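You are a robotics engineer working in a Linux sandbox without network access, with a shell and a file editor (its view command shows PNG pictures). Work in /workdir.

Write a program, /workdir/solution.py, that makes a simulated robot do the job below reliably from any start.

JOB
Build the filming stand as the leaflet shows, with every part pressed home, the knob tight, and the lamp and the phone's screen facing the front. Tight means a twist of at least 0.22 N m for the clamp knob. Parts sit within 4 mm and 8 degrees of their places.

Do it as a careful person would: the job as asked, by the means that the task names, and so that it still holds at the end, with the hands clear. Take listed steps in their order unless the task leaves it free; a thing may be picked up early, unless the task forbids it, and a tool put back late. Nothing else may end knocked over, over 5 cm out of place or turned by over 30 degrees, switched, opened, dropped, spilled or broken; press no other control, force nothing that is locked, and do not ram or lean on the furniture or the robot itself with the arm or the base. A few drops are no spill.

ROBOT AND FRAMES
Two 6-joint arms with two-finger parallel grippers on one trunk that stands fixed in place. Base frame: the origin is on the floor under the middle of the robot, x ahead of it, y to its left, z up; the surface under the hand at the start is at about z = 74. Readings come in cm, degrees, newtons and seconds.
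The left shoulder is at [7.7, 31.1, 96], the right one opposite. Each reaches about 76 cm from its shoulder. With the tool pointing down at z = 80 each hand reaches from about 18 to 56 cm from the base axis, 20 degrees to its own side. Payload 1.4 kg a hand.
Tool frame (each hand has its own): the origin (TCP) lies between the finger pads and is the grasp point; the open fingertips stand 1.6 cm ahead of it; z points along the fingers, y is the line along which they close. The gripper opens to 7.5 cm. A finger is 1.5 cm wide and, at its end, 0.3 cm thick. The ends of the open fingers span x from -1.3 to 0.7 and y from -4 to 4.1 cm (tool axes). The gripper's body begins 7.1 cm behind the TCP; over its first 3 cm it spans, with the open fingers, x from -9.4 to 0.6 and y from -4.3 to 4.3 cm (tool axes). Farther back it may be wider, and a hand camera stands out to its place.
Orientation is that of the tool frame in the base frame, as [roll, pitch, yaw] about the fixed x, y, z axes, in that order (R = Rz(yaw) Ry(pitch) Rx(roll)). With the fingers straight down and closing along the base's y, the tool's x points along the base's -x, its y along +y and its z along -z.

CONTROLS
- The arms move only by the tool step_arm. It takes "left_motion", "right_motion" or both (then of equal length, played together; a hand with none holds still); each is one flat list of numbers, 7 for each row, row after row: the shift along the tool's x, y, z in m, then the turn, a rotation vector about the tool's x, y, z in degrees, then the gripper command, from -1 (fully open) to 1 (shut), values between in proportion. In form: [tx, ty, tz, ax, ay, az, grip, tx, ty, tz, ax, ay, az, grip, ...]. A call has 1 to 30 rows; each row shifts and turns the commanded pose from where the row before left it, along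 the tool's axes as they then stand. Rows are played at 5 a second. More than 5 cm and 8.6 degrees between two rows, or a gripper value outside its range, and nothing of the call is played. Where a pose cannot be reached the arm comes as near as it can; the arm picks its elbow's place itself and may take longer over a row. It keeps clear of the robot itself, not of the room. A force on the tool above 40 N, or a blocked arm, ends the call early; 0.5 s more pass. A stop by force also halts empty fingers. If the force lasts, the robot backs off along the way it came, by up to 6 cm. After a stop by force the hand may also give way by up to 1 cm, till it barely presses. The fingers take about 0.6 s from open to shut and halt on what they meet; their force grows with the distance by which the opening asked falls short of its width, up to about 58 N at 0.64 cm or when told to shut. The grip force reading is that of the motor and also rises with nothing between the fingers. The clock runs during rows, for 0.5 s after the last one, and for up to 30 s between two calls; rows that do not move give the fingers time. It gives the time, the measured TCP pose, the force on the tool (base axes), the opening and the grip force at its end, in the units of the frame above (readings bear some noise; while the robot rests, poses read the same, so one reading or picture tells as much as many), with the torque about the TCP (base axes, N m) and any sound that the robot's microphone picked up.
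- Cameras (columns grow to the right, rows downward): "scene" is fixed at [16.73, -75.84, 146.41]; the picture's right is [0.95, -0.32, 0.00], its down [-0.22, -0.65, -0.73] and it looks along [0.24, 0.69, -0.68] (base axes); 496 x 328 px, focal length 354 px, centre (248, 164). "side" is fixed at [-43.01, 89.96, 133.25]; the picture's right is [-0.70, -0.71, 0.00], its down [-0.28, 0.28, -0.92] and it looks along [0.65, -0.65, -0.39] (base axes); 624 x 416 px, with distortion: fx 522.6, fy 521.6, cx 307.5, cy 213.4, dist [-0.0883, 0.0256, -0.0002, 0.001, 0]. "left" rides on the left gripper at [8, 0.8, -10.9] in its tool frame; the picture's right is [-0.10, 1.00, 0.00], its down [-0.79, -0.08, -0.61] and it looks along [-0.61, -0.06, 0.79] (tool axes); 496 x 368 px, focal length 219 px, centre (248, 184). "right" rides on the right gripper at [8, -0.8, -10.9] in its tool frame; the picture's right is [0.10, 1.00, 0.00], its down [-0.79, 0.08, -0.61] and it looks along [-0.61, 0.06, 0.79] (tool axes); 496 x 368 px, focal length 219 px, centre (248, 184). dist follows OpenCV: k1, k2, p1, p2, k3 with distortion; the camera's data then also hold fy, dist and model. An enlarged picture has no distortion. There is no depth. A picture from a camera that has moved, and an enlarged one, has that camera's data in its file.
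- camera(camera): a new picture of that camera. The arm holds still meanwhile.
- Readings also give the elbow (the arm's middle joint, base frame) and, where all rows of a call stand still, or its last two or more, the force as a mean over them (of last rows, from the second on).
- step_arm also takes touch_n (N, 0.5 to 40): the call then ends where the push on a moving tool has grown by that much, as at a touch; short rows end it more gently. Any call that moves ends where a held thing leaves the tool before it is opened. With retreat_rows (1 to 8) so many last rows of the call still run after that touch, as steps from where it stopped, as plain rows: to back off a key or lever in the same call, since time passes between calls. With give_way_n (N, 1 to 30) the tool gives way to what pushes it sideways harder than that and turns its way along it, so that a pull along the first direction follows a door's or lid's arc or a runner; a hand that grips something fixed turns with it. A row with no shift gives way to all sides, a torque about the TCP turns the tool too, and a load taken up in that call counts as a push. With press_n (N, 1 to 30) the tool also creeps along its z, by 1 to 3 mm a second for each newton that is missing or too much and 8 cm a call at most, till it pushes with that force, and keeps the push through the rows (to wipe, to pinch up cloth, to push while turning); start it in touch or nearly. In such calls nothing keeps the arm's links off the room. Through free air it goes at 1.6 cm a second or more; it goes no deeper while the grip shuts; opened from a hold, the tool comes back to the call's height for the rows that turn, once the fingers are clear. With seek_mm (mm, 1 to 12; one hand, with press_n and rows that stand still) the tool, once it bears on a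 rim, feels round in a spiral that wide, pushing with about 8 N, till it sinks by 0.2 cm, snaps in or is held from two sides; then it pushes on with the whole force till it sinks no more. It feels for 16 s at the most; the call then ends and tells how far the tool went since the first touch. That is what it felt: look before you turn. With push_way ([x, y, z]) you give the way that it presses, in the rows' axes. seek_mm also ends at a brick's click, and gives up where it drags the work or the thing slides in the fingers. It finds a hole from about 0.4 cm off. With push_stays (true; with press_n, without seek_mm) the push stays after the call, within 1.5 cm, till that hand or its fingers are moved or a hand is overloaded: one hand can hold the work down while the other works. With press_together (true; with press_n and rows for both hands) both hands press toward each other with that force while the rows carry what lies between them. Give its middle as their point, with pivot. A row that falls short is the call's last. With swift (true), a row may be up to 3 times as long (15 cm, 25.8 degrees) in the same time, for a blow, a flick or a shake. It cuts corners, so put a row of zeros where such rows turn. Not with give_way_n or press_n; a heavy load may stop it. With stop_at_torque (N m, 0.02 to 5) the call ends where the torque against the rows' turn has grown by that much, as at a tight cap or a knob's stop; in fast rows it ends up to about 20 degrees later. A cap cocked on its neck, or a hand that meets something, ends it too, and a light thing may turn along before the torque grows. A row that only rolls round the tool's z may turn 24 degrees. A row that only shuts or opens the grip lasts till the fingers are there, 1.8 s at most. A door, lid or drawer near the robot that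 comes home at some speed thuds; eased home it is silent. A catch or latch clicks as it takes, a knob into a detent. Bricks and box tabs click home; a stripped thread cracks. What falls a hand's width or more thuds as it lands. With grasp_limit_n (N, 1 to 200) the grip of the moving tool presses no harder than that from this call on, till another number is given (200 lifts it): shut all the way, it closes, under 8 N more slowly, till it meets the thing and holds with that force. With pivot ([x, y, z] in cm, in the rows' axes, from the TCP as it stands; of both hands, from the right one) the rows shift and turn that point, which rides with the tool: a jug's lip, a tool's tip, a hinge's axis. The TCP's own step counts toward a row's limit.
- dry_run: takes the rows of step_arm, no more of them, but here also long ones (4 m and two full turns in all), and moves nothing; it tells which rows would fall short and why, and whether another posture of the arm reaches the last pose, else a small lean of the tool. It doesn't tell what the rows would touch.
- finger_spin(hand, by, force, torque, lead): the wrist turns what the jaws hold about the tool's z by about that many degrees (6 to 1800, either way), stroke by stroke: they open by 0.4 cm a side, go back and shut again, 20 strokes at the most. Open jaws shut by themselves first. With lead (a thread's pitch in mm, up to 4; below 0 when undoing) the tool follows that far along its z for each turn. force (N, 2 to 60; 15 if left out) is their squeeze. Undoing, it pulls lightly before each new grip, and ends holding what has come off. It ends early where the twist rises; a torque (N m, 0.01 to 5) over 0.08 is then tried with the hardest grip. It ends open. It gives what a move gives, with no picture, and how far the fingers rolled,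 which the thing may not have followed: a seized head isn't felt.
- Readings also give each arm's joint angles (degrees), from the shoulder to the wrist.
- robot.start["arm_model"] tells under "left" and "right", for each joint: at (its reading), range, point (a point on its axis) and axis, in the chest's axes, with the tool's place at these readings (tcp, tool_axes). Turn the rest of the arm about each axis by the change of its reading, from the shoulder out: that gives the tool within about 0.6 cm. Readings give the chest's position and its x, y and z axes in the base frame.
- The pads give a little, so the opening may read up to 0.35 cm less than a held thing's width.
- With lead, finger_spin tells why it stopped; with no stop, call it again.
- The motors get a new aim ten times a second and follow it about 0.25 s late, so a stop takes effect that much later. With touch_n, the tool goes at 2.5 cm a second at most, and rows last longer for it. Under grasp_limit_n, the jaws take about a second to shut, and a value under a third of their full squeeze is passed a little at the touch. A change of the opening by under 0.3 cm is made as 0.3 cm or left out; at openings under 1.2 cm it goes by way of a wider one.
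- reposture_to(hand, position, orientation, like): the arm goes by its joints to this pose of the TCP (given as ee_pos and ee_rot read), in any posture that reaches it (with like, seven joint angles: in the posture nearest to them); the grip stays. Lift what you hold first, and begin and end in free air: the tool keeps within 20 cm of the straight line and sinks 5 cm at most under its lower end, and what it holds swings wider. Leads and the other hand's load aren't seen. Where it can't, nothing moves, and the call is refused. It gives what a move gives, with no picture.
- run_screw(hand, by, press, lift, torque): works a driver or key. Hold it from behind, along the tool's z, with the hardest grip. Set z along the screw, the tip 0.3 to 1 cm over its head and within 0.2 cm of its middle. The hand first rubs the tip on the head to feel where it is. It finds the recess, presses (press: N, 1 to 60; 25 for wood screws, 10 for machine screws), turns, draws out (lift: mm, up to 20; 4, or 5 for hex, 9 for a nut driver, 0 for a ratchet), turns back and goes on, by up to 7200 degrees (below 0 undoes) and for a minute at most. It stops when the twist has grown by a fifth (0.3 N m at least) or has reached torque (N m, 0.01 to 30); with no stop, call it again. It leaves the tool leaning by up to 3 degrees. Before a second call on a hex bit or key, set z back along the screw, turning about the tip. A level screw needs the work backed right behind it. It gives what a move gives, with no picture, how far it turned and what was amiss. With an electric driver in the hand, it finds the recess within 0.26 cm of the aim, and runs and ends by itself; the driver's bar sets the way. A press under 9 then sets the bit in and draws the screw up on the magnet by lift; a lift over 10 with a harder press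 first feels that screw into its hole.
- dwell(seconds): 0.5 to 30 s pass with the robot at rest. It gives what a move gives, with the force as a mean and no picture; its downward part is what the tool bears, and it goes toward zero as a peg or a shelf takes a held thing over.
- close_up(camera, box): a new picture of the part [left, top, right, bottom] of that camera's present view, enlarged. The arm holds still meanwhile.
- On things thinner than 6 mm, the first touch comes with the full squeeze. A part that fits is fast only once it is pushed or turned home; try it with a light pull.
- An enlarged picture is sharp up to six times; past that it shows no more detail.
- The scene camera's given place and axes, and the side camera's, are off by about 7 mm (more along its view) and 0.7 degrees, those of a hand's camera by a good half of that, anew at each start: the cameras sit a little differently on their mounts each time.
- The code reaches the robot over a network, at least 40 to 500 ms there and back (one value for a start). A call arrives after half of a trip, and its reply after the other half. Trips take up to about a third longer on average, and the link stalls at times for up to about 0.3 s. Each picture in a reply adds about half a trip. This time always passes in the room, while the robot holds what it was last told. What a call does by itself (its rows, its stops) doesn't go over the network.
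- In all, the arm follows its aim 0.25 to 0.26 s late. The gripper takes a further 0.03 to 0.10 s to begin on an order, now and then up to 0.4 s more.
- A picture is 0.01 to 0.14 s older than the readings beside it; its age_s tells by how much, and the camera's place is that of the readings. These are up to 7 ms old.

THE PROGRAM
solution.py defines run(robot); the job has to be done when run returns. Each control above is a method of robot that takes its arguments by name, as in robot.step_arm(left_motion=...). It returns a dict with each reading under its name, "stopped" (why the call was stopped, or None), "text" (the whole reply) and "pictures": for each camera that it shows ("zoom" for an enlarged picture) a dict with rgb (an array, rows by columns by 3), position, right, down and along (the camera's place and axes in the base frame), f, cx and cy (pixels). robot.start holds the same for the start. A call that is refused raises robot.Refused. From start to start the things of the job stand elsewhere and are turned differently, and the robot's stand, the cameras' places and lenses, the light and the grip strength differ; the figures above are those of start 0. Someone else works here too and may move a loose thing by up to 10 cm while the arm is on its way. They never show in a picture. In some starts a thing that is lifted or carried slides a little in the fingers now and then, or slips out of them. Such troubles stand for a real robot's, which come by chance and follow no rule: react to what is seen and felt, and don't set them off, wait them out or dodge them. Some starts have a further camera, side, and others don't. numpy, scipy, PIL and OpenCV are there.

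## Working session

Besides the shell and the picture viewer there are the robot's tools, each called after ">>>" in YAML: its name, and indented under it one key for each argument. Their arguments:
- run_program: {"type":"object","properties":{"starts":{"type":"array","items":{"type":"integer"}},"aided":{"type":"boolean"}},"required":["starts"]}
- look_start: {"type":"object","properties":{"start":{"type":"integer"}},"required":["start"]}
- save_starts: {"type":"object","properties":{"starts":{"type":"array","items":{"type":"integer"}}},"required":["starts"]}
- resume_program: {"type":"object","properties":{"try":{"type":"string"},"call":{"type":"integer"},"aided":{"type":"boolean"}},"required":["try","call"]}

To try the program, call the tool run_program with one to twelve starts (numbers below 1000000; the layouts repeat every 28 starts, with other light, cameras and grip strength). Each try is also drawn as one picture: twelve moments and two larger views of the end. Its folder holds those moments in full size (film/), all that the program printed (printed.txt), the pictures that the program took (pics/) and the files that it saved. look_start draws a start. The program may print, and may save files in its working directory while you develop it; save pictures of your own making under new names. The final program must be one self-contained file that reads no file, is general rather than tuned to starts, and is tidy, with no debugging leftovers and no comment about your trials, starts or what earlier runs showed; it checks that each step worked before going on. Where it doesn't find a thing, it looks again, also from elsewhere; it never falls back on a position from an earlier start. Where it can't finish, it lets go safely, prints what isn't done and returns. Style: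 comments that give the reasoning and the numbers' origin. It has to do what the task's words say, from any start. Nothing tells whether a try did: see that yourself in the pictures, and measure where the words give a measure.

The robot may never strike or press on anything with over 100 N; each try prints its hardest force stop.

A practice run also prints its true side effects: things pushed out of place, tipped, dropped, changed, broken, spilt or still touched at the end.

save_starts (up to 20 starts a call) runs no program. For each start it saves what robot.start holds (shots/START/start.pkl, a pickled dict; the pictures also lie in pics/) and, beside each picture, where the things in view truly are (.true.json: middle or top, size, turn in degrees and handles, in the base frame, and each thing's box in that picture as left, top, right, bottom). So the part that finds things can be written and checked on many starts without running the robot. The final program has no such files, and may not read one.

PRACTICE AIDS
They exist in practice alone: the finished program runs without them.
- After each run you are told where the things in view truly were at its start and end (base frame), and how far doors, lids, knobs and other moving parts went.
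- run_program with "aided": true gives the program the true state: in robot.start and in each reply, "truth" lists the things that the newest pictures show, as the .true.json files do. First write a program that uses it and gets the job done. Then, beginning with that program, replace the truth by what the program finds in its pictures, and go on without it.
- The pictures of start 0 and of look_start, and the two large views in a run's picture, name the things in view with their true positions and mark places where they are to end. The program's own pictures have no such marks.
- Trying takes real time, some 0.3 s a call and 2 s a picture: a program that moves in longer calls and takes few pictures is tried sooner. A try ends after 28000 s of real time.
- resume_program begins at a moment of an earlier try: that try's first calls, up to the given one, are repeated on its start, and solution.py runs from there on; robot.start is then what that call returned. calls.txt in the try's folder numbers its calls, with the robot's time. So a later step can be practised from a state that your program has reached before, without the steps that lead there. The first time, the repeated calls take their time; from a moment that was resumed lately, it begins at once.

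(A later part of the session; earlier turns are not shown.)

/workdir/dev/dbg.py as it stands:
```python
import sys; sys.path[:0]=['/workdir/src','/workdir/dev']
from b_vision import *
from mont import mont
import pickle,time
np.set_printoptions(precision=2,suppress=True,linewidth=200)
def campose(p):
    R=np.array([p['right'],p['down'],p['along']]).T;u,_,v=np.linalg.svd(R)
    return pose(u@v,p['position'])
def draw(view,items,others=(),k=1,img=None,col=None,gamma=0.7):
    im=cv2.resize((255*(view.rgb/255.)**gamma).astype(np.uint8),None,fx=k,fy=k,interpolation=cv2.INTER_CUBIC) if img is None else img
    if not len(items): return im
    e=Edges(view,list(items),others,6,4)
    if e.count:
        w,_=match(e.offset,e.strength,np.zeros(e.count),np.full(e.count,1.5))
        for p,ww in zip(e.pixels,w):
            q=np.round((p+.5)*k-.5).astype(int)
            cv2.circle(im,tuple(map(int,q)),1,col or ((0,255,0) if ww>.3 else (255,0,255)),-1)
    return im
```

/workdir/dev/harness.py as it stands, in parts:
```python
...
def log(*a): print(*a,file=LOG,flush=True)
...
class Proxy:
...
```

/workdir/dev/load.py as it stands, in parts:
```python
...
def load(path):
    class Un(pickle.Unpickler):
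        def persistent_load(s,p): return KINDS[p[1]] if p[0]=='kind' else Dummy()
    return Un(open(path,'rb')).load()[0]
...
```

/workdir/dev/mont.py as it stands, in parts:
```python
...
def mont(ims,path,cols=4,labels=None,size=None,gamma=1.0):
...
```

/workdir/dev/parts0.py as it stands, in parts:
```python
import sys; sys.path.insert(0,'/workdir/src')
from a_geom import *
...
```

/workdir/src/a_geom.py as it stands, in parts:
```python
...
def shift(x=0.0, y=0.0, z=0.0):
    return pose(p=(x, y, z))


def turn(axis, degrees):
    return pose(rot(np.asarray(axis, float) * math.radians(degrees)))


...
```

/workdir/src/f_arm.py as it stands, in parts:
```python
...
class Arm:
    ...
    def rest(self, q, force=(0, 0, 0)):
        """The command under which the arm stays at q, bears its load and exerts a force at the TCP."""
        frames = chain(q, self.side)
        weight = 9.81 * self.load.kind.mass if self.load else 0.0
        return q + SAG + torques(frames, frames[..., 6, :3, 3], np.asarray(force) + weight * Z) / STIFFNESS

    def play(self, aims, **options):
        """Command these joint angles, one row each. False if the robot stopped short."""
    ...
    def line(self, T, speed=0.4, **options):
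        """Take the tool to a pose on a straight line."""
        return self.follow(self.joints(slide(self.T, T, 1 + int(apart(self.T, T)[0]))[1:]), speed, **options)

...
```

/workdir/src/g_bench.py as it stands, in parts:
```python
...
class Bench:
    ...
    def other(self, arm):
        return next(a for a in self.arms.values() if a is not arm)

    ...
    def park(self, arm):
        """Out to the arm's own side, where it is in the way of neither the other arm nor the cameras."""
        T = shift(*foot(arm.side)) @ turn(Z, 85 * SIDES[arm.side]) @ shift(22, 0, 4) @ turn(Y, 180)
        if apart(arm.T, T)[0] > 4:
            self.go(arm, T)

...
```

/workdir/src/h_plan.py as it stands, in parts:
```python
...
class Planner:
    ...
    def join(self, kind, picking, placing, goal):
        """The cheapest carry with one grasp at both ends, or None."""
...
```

View /workdir/v/a.png

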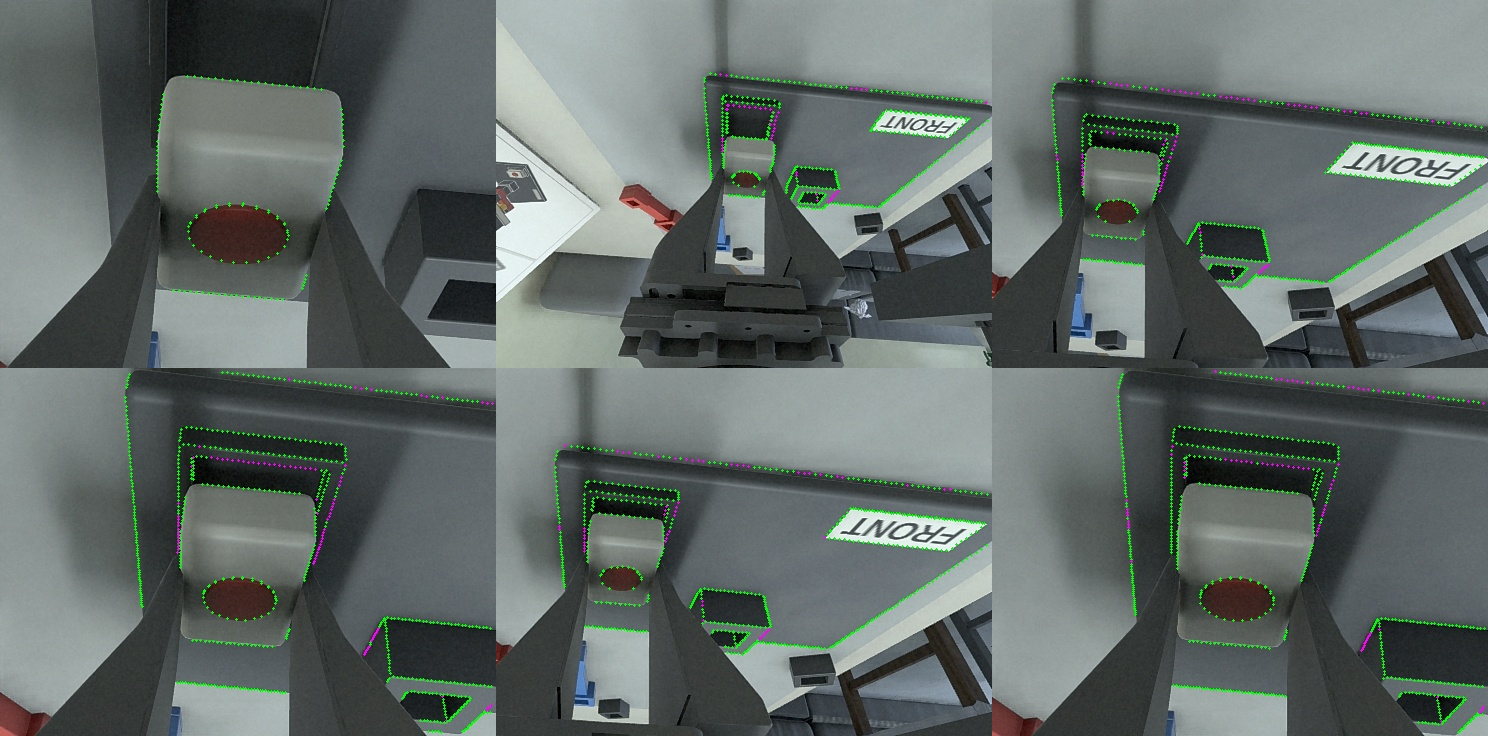

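```bash
cd /workdir && cat > solution.py <<'E'
import sys; sys.path[:0]=['/workdir/src','/workdir/dev']
from aid import *
def run(robot):
  try:
    robot=Proxy(robot);b=Bench(robot);D=[];rng=np.random.default_rng(0)
    pats={'step':None,'a12':np.linspace(1.9,.6,12)*(-1)**np.arange(12),'a20':np.linspace(2.2,.5,20)*(-1)**np.arange(20),'b20':np.repeat(np.linspace(1.4,.7,10)*(-1)**np.arange(10),2),'pulse':None}
    for side,T in (('right',shift(46,-8,92)@turn(Z,30)@turn(Y,165)),('left',shift(36,20,92)@turn(Z,-20)@turn(Y,180))):
        arm=b.arms[side];b.park(b.other(arm));b.go(arm,T)
        for k in range(10):
            for name,p in pats.items():
                step=rng.uniform(-.6,.6,6);q0=arm.q;goal=q0+step
                if name=='step': arm.play([arm.rest(goal)+np.sign(step)*.8*FRICTION]*2)
                elif name=='pulse': arm.play([arm.rest(goal)+np.sign(step)*1.5*FRICTION,arm.rest(goal)])
                else: arm.play([arm.rest(goal)+a*FRICTION for a in p]+[arm.rest(goal)])
                D.append((side,name,step,arm.q-q0))
        arm.line(shift(z=5)@arm.T)
    pickle.dump(D,open('d.pkl','wb'))
  except Exception: log(traceback.format_exc())
E
```

```text
(no output)
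```

>>> run_program:
  starts: [12,8]
  aided: true

```text
start 12: the program ran to its end; ended at 397 s after 119 calls; force stops 0; side effects: none; picture: runs/022_start12/film.png
truly, at the start (base frame, cm): stand base middle [52.1, 2.2, 76.3], turned -87.0 degrees; spacer sleeve middle [32.8, 18.2, 75.5], turned -154.0 degrees; short stand arm middle [55.4, 25.4, 75.6], turned 114.0 degrees; spacer sleeve middle [42.2, 43.1, 75.5], turned 119.0 degrees; long stand arm middle [46.9, 31.4, 75.6], turned -87.0 degrees; spacer sleeve middle [25.8, 24.6, 75.5], turned -62.0 degrees; medium stand arm middle [27.2, -2.9, 75.6], turned 23.0 degrees; phone middle [48.4, -12.1, 78.6], turned -177.0 degrees; shutter remote middle [32.4, -35.9, 75.4], turned 6.0 degrees; square column middle [31.4, -23.1, 75.9], turned 8.0 degrees; clamp knob middle [31.4, -13.9, 75.6], turned 3.0 degrees; microphone middle [34.9, -42.1, 75.1], turned 101.0 degrees; foam windscreen middle [27.5, -31.5, 76.1], turned 10.0 degrees; video lamp middle [48.3, -32.1, 78.7], turned -87.0 degrees; phone cradle middle [48.5, -15.9, 77.1], turned 3.0 degrees; work board middle [41.6, 3.6, 74.3], turned -87.0 degrees
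truly, at the end (base frame, cm): stand base middle [52.1, 2.2, 76.3], turned -87.0 degrees; spacer sleeve middle [32.8, 18.2, 75.5], turned -154.0 degrees; short stand arm middle [55.4, 25.4, 75.6], turned 114.0 degrees; spacer sleeve middle [42.2, 43.1, 75.5], turned 119.0 degrees; long stand arm middle [46.9, 31.4, 75.6], turned -87.0 degrees; spacer sleeve middle [25.8, 24.6, 75.5], turned -62.0 degrees; medium stand arm middle [27.2, -2.9, 75.6], turned 23.0 degrees; phone middle [48.4, -12.1, 78.6], turned -177.0 degrees; shutter remote middle [32.4, -35.9, 75.4], turned 6.0 degrees; square column middle [31.4, -23.1, 75.9], turned 8.0 degrees; clamp knob middle [31.4, -13.9, 75.6], turned 3.0 degrees; microphone middle [34.9, -42.1, 75.1], turned 101.0 degrees; foam windscreen middle [27.5, -31.5, 76.1], turned 10.0 degrees; video lamp middle [48.3, -32.1, 78.7], turned -87.0 degrees; phone cradle middle [48.5, -15.9, 77.1], turned 3.0 degrees; work board middle [41.6, 3.6, 74.3], turned -87.0 degrees

start 8: the program ran to its end; ended at 382 s after 118 calls; force stops 0; side effects: none; picture: runs/022_start8/film.png
truly, at the start (base frame, cm): stand base middle [44.6, 5.6, 76.3], turned -91.0 degrees; spacer sleeve middle [40.6, 39.4, 75.5], turned -56.0 degrees; short stand arm middle [61.5, 29.2, 75.6], turned 88.0 degrees; spacer sleeve middle [31.3, 4.0, 75.5], turned -174.0 degrees; long stand arm middle [54.1, 38.6, 75.6], turned 96.0 degrees; spacer sleeve middle [35.2, 25.6, 75.5], turned 66.0 degrees; medium stand arm middle [56.0, 9.4, 75.6], turned -7.0 degrees; phone middle [50.4, -10.5, 78.6], turned 179.0 degrees; shutter remote middle [34.1, -33.2, 75.4], turned -113.0 degrees; square column middle [26.8, -29.9, 75.9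], turned 99.0 degrees; clamp knob middle [31.5, -7.6, 75.6], turned 118.0 degrees; microphone middle [63.4, -2.7, 75.2], turned 42.0 degrees; foam windscreen middle [66.0, -24.7, 75.5], turned 75.0 degrees; video lamp middle [49.2, -30.5, 78.7], turned -91.0 degrees; phone cradle middle [50.4, -14.3, 77.1], turned -1.0 degrees; parts block middle [49.2, -27.5, 75.7], turned -91.0 degrees
truly, at the end (base frame, cm): stand base middle [44.6, 5.6, 76.3], turned -91.0 degrees; spacer sleeve middle [40.6, 39.4, 75.5], turned -56.0 degrees; short stand arm middle [61.5, 29.2, 75.6], turned 88.0 degrees; spacer sleeve middle [31.3, 4.0, 75.5], turned -174.0 degrees; long stand arm middle [54.1, 38.6, 75.6], turned 96.0 degrees; spacer sleeve middle [35.2, 25.6, 75.5], turned 66.0 degrees; medium stand arm middle [56.0, 9.4, 75.6], turned -7.0 degrees; phone middle [50.4, -10.5, 78.6], turned 179.0 degrees; shutter remote middle [34.1, -33.2, 75.4], turned -113.0 degrees; square column middle [26.8, -29.9, 75.9], turned 99.0 degrees; clamp knob middle [31.5, -7.6, 75.6], turned 118.0 degrees; microphone middle [63.4, -2.7, 75.2], turned 42.0 degrees; foam windscreen middle [66.0, -24.7, 75.5], turned 75.0 degrees; video lamp middle [49.2, -30.5, 78.7], turned -91.0 degrees; phone cradle middle [50.4, -14.3, 77.1], turned -1.0 degrees; work board middle [44.6, 5.6, 74.3], turned -91.0 degrees
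```

```bash
cd /workdir && cat runs/022*/log.txt | head; cat > dev/t5.py <<'E'
from offline import *
import glob
for f in sorted(glob.glob(f'runs/{sys.argv[1]}*/d.pkl')):
    D=pickle.load(open(f,'rb'))
    for side in SIDES:
        for name in dict.fromkeys(d[1] for d in D):
            E=np.array([d[3]-d[2] for d in D if d[:2]==(side,name)]);S=np.array([d[2] for d in D if d[:2]==(side,name)])
            print(f[9:16],side[0],name.ljust(5),'mean',E.mean(0),'sd',E.std(0),'along',(E*np.sign(S)).mean(0))
E
./py dev/t5.py 022
```

```text
  [55 t=190.7] step_arm {} stopped: None {'right hand out of reach, approached as far as the arm can': 'row 5 (row 5: joint 4 at its end (1 is at the shoulder); short by 0.5 cm and 0.0 degrees)'}
start12 l step  mean [ 0.06  0.04  0.3   0.05  0.05 -0.02] sd [0.18 0.12 0.18 0.12 0.08 0.2 ] along [ 0.12 -0.09  0.21 -0.09  0.03  0.03]
start12 l a12   mean [-0.03  0.06  0.36  0.13  0.14 -0.08] sd [0.07 0.13 0.22 0.13 0.05 0.15] along [ 0.01 -0.03  0.11  0.09 -0.11 -0.07]
start12 l a20   mean [-0.06  0.11  0.27  0.15  0.11 -0.14] sd [0.06 0.1  0.19 0.08 0.08 0.11] along [ 0.05 -0.03  0.16  0.07  0.03  0.1 ]
start12 l b20   mean [-0.08  0.05  0.36  0.08  0.07 -0.05] sd [0.11 0.15 0.1  0.12 0.04 0.11] along [-0.02  0.06  0.17 -0.01  0.05  0.06]
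start12 l pulse mean [-0.01  0.05  0.17  0.05  0.02 -0.06] sd [0.13 0.18 0.19 0.13 0.08 0.14] along [-0.03 -0.15  0.07  0.01 -0.02 -0.02]
start12 r step  mean [-0.03  0.05 -0.37  0.39  0.14 -0.03] sd [0.11 0.15 0.24 0.23 0.13 0.2 ] along [ 0.06 -0.06  0.28  0.36  0.14  0.16]
start12 r a12   mean [ 0.01  0.22 -0.46  0.49  0.17 -0.09] sd [0.09 0.21 0.45 0.25 0.07 0.09] along [-0.04 -0.05 -0.1  -0.08  0.05 -0.01]
start12 r a20   mean [-0.02  0.32  0.    0.26  0.19 -0.11] sd [0.07 0.19 0.25 0.1  0.08 0.07] along [-0.04  0.01 -0.04 -0.05 -0.04 -0.07]
start12 r b20   mean [-0.04  0.39 -0.4   0.3   0.13 -0.1 ] sd [0.09 0.19 0.36 0.33 0.09 0.09] along [-0.05  0.04 -0.12 -0.16  0.08  0.01]
start12 r pulse mean [ 0.02 -0.03  0.03  0.14  0.08 -0.04] sd [0.04 0.21 0.34 0.13 0.08 0.07] along [-0.01 -0.11  0.15  0.1   0.02  0.  ]
start8/ l step  mean [0.1  0.05 0.23 0.07 0.1  0.04] sd [0.12 0.16 0.49 0.16 0.07 0.14] along [ 0.09 -0.06  0.38 -0.05  0.02  0.04]
start8/ l a12   mean [ 0.1   0.38  0.06  0.14  0.11 -0.03] sd [0.04 0.18 0.33 0.16 0.08 0.11] along [ 0.07  0.02 -0.15  0.   -0.09 -0.01]
start8/ l a20   mean [ 0.09  0.21  0.2  -0.02  0.09 -0.09] sd [0.08 0.19 0.27 0.2  0.05 0.1 ] along [ 0.    0.04 -0.02 -0.13 -0.    0.02]
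start8/ l b20   mean [0.12 0.28 0.38 0.05 0.04 0.06] sd [0.13 0.18 0.42 0.23 0.07 0.17] along [-0.12  0.16 -0.03 -0.13  0.04  0.06]
start8/ l pulse mean [ 0.13  0.08  0.17  0.01 -0.01 -0.  ] sd [0.17 0.27 0.34 0.34 0.11 0.13] along [-0.04 -0.21  0.17  0.11 -0.09 -0.06]
start8/ r step  mean [-0.01  0.    0.01  0.23  0.02 -0.03] sd [0.22 0.22 0.34 0.31 0.14 0.27] along [ 0.18 -0.17 -0.13  0.27 -0.04  0.23]
start8/ r a12   mean [-0.01  0.14  0.18  0.08  0.1  -0.12] sd [0.12 0.29 0.49 0.3  0.1  0.1 ] along [-0.09 -0.12 -0.08  0.19  0.05 -0.03]
start8/ r a20   mean [-0.03  0.14  0.19  0.15  0.15 -0.13] sd [0.1  0.22 0.41 0.13 0.07 0.1 ] along [-0.01  0.07  0.08  0.01 -0.05 -0.07]
start8/ r b20   mean [ 0.02  0.24 -0.09  0.09  0.1  -0.11] sd [0.07 0.22 0.49 0.21 0.08 0.11] along [-0.01  0.12 -0.09 -0.17  0.08  0.03]
start8/ r pulse mean [ 0.06 -0.01  0.    0.13  0.05 -0.  ] sd [0.07 0.21 0.4  0.22 0.11 0.11] along [ 0.   -0.13  0.21  0.01 -0.04  0.07]
```

```bash
cd /workdir && cat > solution.py <<'E'
import sys; sys.path[:0]=['/workdir/src','/workdir/dev']
from aid import *
def run(robot):
  try:
    robot=Proxy(robot);b=Bench(robot);D=[];rng=np.random.default_rng(0)
    for side,T in (('right',shift(44,-6,86)@turn(Z,30)@turn(Y,160)),('left',shift(36,16,90)@turn(Z,-20)@turn(Y,175))):
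        arm=b.arms[side];b.park(b.other(arm));b.go(arm,T);home=arm.q;log(home)
        for k in range(90):
            q0=arm.q;s=np.sign(home-q0+rng.normal(size=6)*.5)*rng.uniform(.2,2,6)*(1 if k<50 else rng.random(6)<.4)
            a0=arm.aim;arm.play([q0+SAG+s]*2);D.append((side,k,s,arm.q-q0,a0-q0-SAG))
        arm.line(shift(z=5)@arm.T)
    pickle.dump(D,open('d.pkl','wb'))
  except Exception: log(traceback.format_exc())
E
cat > dev/t6.py <<'E'
from offline import *
import glob
ims=[]
for f in sorted(glob.glob(f'runs/{sys.argv[1]}*/d.pkl')):
    D=pickle.load(open(f,'rb'))
    for side in SIDES:
        for j in range(6):
            im=np.full((200,260,3),255,np.uint8)
            for g in (-2,-1,0,1,2): cv2.line(im,(130+g*60,0),(130+g*60,200),(220,220,220));cv2.line(im,(0,100-g*60),(260,100-g*60),(220,220,220))
            for sd,k,s,m,_ in D:
                if sd==side: cv2.circle(im,(int(130+60*s[j]),int(100-60*m[j])),2,(200,0,0) if k<50 else (0,0,220),-1)
            cv2.rectangle(im,(0,0),(259,199),(0,0,0));ims.append(im)
mont(ims,'v/a.png',6)
E
```

```text
(no output)
```

>>> run_program:
  starts: [12,8]
  aided: true

```text
start 12: the program ran to its end; ended at 223 s after 188 calls; force stops 0; side effects: none; picture: runs/023_start12/film.png
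truly, at the start (base frame, cm): stand base middle [52.1, 2.2, 76.3], turned -87.0 degrees; spacer sleeve middle [32.8, 18.2, 75.5], turned -154.0 degrees; short stand arm middle [55.4, 25.4, 75.6], turned 114.0 degrees; spacer sleeve middle [42.2, 43.1, 75.5], turned 119.0 degrees; long stand arm middle [46.9, 31.4, 75.6], turned -87.0 degrees; spacer sleeve middle [25.8, 24.6, 75.5], turned -62.0 degrees; medium stand arm middle [27.2, -2.9, 75.6], turned 23.0 degrees; phone middle [48.4, -12.1, 78.6], turned -177.0 degrees; shutter remote middle [32.4, -35.9, 75.4], turned 6.0 degrees; square column middle [31.4, -23.1, 75.9], turned 8.0 degrees; clamp knob middle [31.4, -13.9, 75.6], turned 3.0 degrees; microphone middle [34.9, -42.1, 75.1], turned 101.0 degrees; foam windscreen middle [27.5, -31.5, 76.1], turned 10.0 degrees; video lamp middle [48.3, -32.1, 78.7], turned -87.0 degrees; phone cradle middle [48.5, -15.9, 77.1], turned 3.0 degrees; work board middle [41.6, 3.6, 74.3], turned -87.0 degrees
truly, at the end (base frame, cm): stand base middle [52.1, 2.2, 76.3], turned -87.0 degrees; spacer sleeve middle [32.8, 18.2, 75.5], turned -154.0 degrees; short stand arm middle [55.4, 25.4, 75.6], turned 114.0 degrees; spacer sleeve middle [42.2, 43.1, 75.5], turned 119.0 degrees; long stand arm middle [46.9, 31.4, 75.6], turned -87.0 degrees; spacer sleeve middle [25.8, 24.6, 75.5], turned -62.0 degrees; medium stand arm middle [27.2, -2.9, 75.6], turned 23.0 degrees; phone middle [48.4, -12.1, 78.6], turned -177.0 degrees; shutter remote middle [32.4, -35.9, 75.4], turned 6.0 degrees; square column middle [31.4, -23.1, 75.9], turned 8.0 degrees; clamp knob middle [31.4, -13.9, 75.6], turned 3.0 degrees; microphone middle [34.9, -42.1, 75.1], turned 101.0 degrees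; foam windscreen middle [27.5, -31.5, 76.1], turned 10.0 degrees; video lamp middle [48.3, -32.1, 78.7], turned -87.0 degrees; phone cradle middle [48.5, -15.9, 77.1], turned 3.0 degrees; work board middle [41.6, 3.6, 74.3], turned -87.0 degrees

start 8: the program ran to its end; ended at 200 s after 188 calls; force stops 0; side effects: none; picture: runs/023_start8/film.png
truly, at the start (base frame, cm): stand base middle [44.6, 5.6, 76.3], turned -91.0 degrees; spacer sleeve middle [40.6, 39.4, 75.5], turned -56.0 degrees; short stand arm middle [61.5, 29.2, 75.6], turned 88.0 degrees; spacer sleeve middle [31.3, 4.0, 75.5], turned -174.0 degrees; long stand arm middle [54.1, 38.6, 75.6], turned 96.0 degrees; spacer sleeve middle [35.2, 25.6, 75.5], turned 66.0 degrees; medium stand arm middle [56.0, 9.4, 75.6], turned -7.0 degrees; phone middle [50.4, -10.5, 78.6], turned 179.0 degrees; shutter remote middle [34.1, -33.2, 75.4], turned -113.0 degrees; square column middle [26.8, -29.9, 75.9], turned 99.0 degrees; clamp knob middle [31.5, -7.6, 75.6], turned 118.0 degrees; microphone middle [63.4, -2.7, 75.2], turned 42.0 degrees; foam windscreen middle [66.0, -24.7, 75.5], turned 75.0 degrees; video lamp middle [49.2, -30.5, 78.7], turned -91.0 degrees; phone cradle middle [50.4, -14.3, 77.1], turned -1.0 degrees; parts block middle [49.2, -27.5, 75.7], turned -91.0 degrees
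truly, at the end (base frame, cm): stand base middle [44.6, 5.6, 76.3], turned -91.0 degrees; spacer sleeve middle [40.6, 39.4, 75.5], turned -56.0 degrees; short stand arm middle [61.5, 29.2, 75.6], turned 88.0 degrees; spacer sleeve middle [31.3, 4.0, 75.5], turned -174.0 degrees; long stand arm middle [54.1, 38.6, 75.6], turned 96.0 degrees; spacer sleeve middle [35.2, 25.6, 75.5], turned 66.0 degrees; medium stand arm middle [56.0, 9.4, 75.6], turned -7.0 degrees; phone middle [50.4, -10.5, 78.6], turned 179.0 degrees; shutter remote middle [34.1, -33.2, 75.4], turned -113.0 degrees; square column middle [26.8, -29.9, 75.9], turned 99.0 degrees; clamp knob middle [31.5, -7.6, 75.6], turned 118.0 degrees; microphone middle [63.4, -2.7, 75.2], turned 42.0 degrees; foam windscreen middle [66.0, -24.7, 75.5], turned 75.0 degrees; video lamp middle [49.2, -30.5, 78.7], turned -91.0 degrees; phone cradle middle [50.4, -14.3, 77.1], turned -1.0 degrees; work board middle [44.6, 5.6, 74.3], turned -91.0 degrees
```

```bash
cd /workdir && cat runs/023*/log.txt | head -8 | cut -c1-200; ./py dev/t6.py 023
```

```text
[32.59 33.55 87.44 38.63  1.    2.14]
[-24.52  19.73  98.99  56.38  -0.23  -5.  ]
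[32.46 33.6  87.72 38.51  0.94  2.02]
[-24.43  19.34  98.65  56.57   0.15  -4.71]
```

View /workdir/v/a.png

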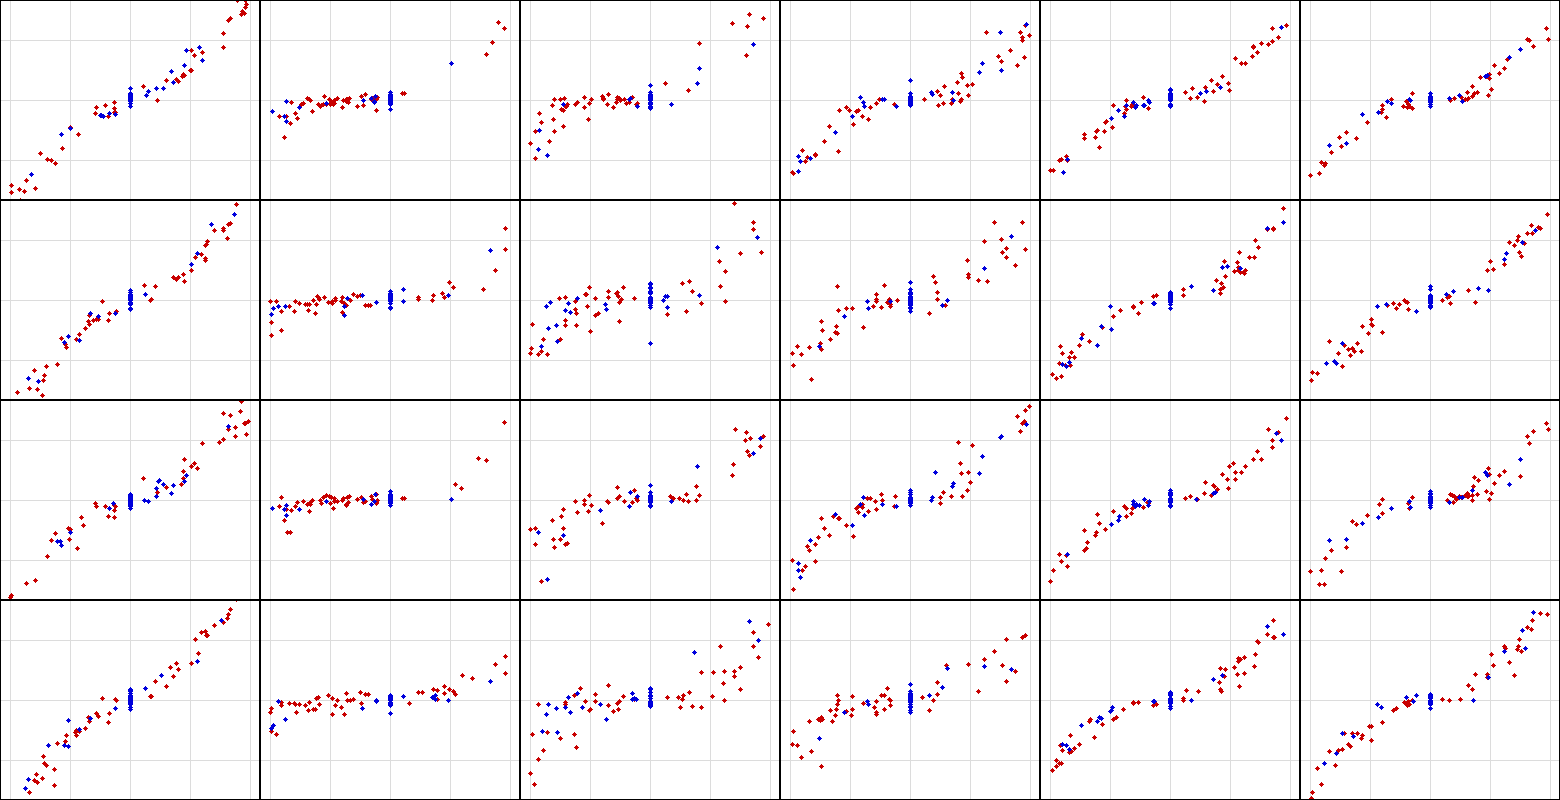

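```bash
cd /workdir && cat > dev/t7.py <<'E'
from offline import *
import glob
ims=[]
for f in sorted(glob.glob(f'runs/023*/d.pkl')):
    D=pickle.load(open(f,'rb'))
    for side in SIDES:
        s,m,p=(np.array([d[i] for d in D if d[0]==side]) for i in(2,3,4));a=s-m;o=[]
        for j in range(6):
            up,dn=a[m[:,j]>.3,j],a[m[:,j]<-.3,j]
            hi,lo=np.median(up) if len(up) else 1,np.median(dn) if len(dn) else -1.8
            k=(a[:,j]<hi-.1)&(a[:,j]>lo+.1)&(abs(m[:,j])<.3);x=(a-p)[k,j];c=x@m[k,j]/(x@x)
            o.append(f'{lo:.2f}({dn.std():.2f}) {hi:.2f}({up.std():.2f}) c{c:.2f}({(m[k,j]-c*x).std():.2f})')
            im=np.full((200,260,3),255,np.uint8)
            for g in (-2,-1,0,1,2): cv2.line(im,(130+g*60,0),(130+g*60,200),(220,220,220));cv2.line(im,(0,100-g*60),(260,100-g*60),(220,220,220))
            if j<4:
                q=np.cumsum(m[:,j]);q-=q.mean()
                for i in range(50,90): cv2.line(im,(int(130+60*a[i-1,j]),int(100-60*q[i-1])),(int(130+60*a[i,j]),int(100-60*q[i])),(200,0,0),1,cv2.LINE_AA)
                ims.append(im)
        print(' | '.join(o).replace('0.','.'))
mont(ims,'v/a.png',4)
E
./py dev/t7.py 2>&1 | grep -v Warn
```

```text
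-.34(.15) .41(.13) c.41(.10) | -1.25(.09) .71(.15) c.05(.06) | -1.04(.23) .35(.31) c.04(.08) | -.71(.16) .72(.35) c.03(.10) | -.70(.12) .61(.12) c.11(.09) | -.70(.10) .62(.12) c.06(.08)
-.26(.13) .38(.14) c.40(.08) | -1.39(.12) .96(.20) c.06(.07) | -.97(.48) .51(.37) c-.05(.12) | -.77(.23) .63(.32) c-.05(.11) | -.68(.14) .55(.14) c.05(.09) | -.56(.16) .56(.11) c-.01(.08)
-.36(.20) .47(.21) c.27(.09) | -1.17(.13) .77(.14) c.02(.05) | -.87(.35) .82(.24) c.00(.08) | -.80(.20) .47(.23) c.08(.09) | -.65(.12) .68(.13) c.12(.09) | -.75(.21) .59(.19) c.09(.08)
-.31(.17) .17(.11) c.36(.08) | -1.45(.07) 1.18(.22) c.06(.07) | -.87(.31) .74(.31) c.02(.09) | -1.13(.28) .68(.39) c-.04(.12) | -.83(.13) .52(.14) c.03(.08) | -.63(.16) .50(.17) c-.00(.06)
```

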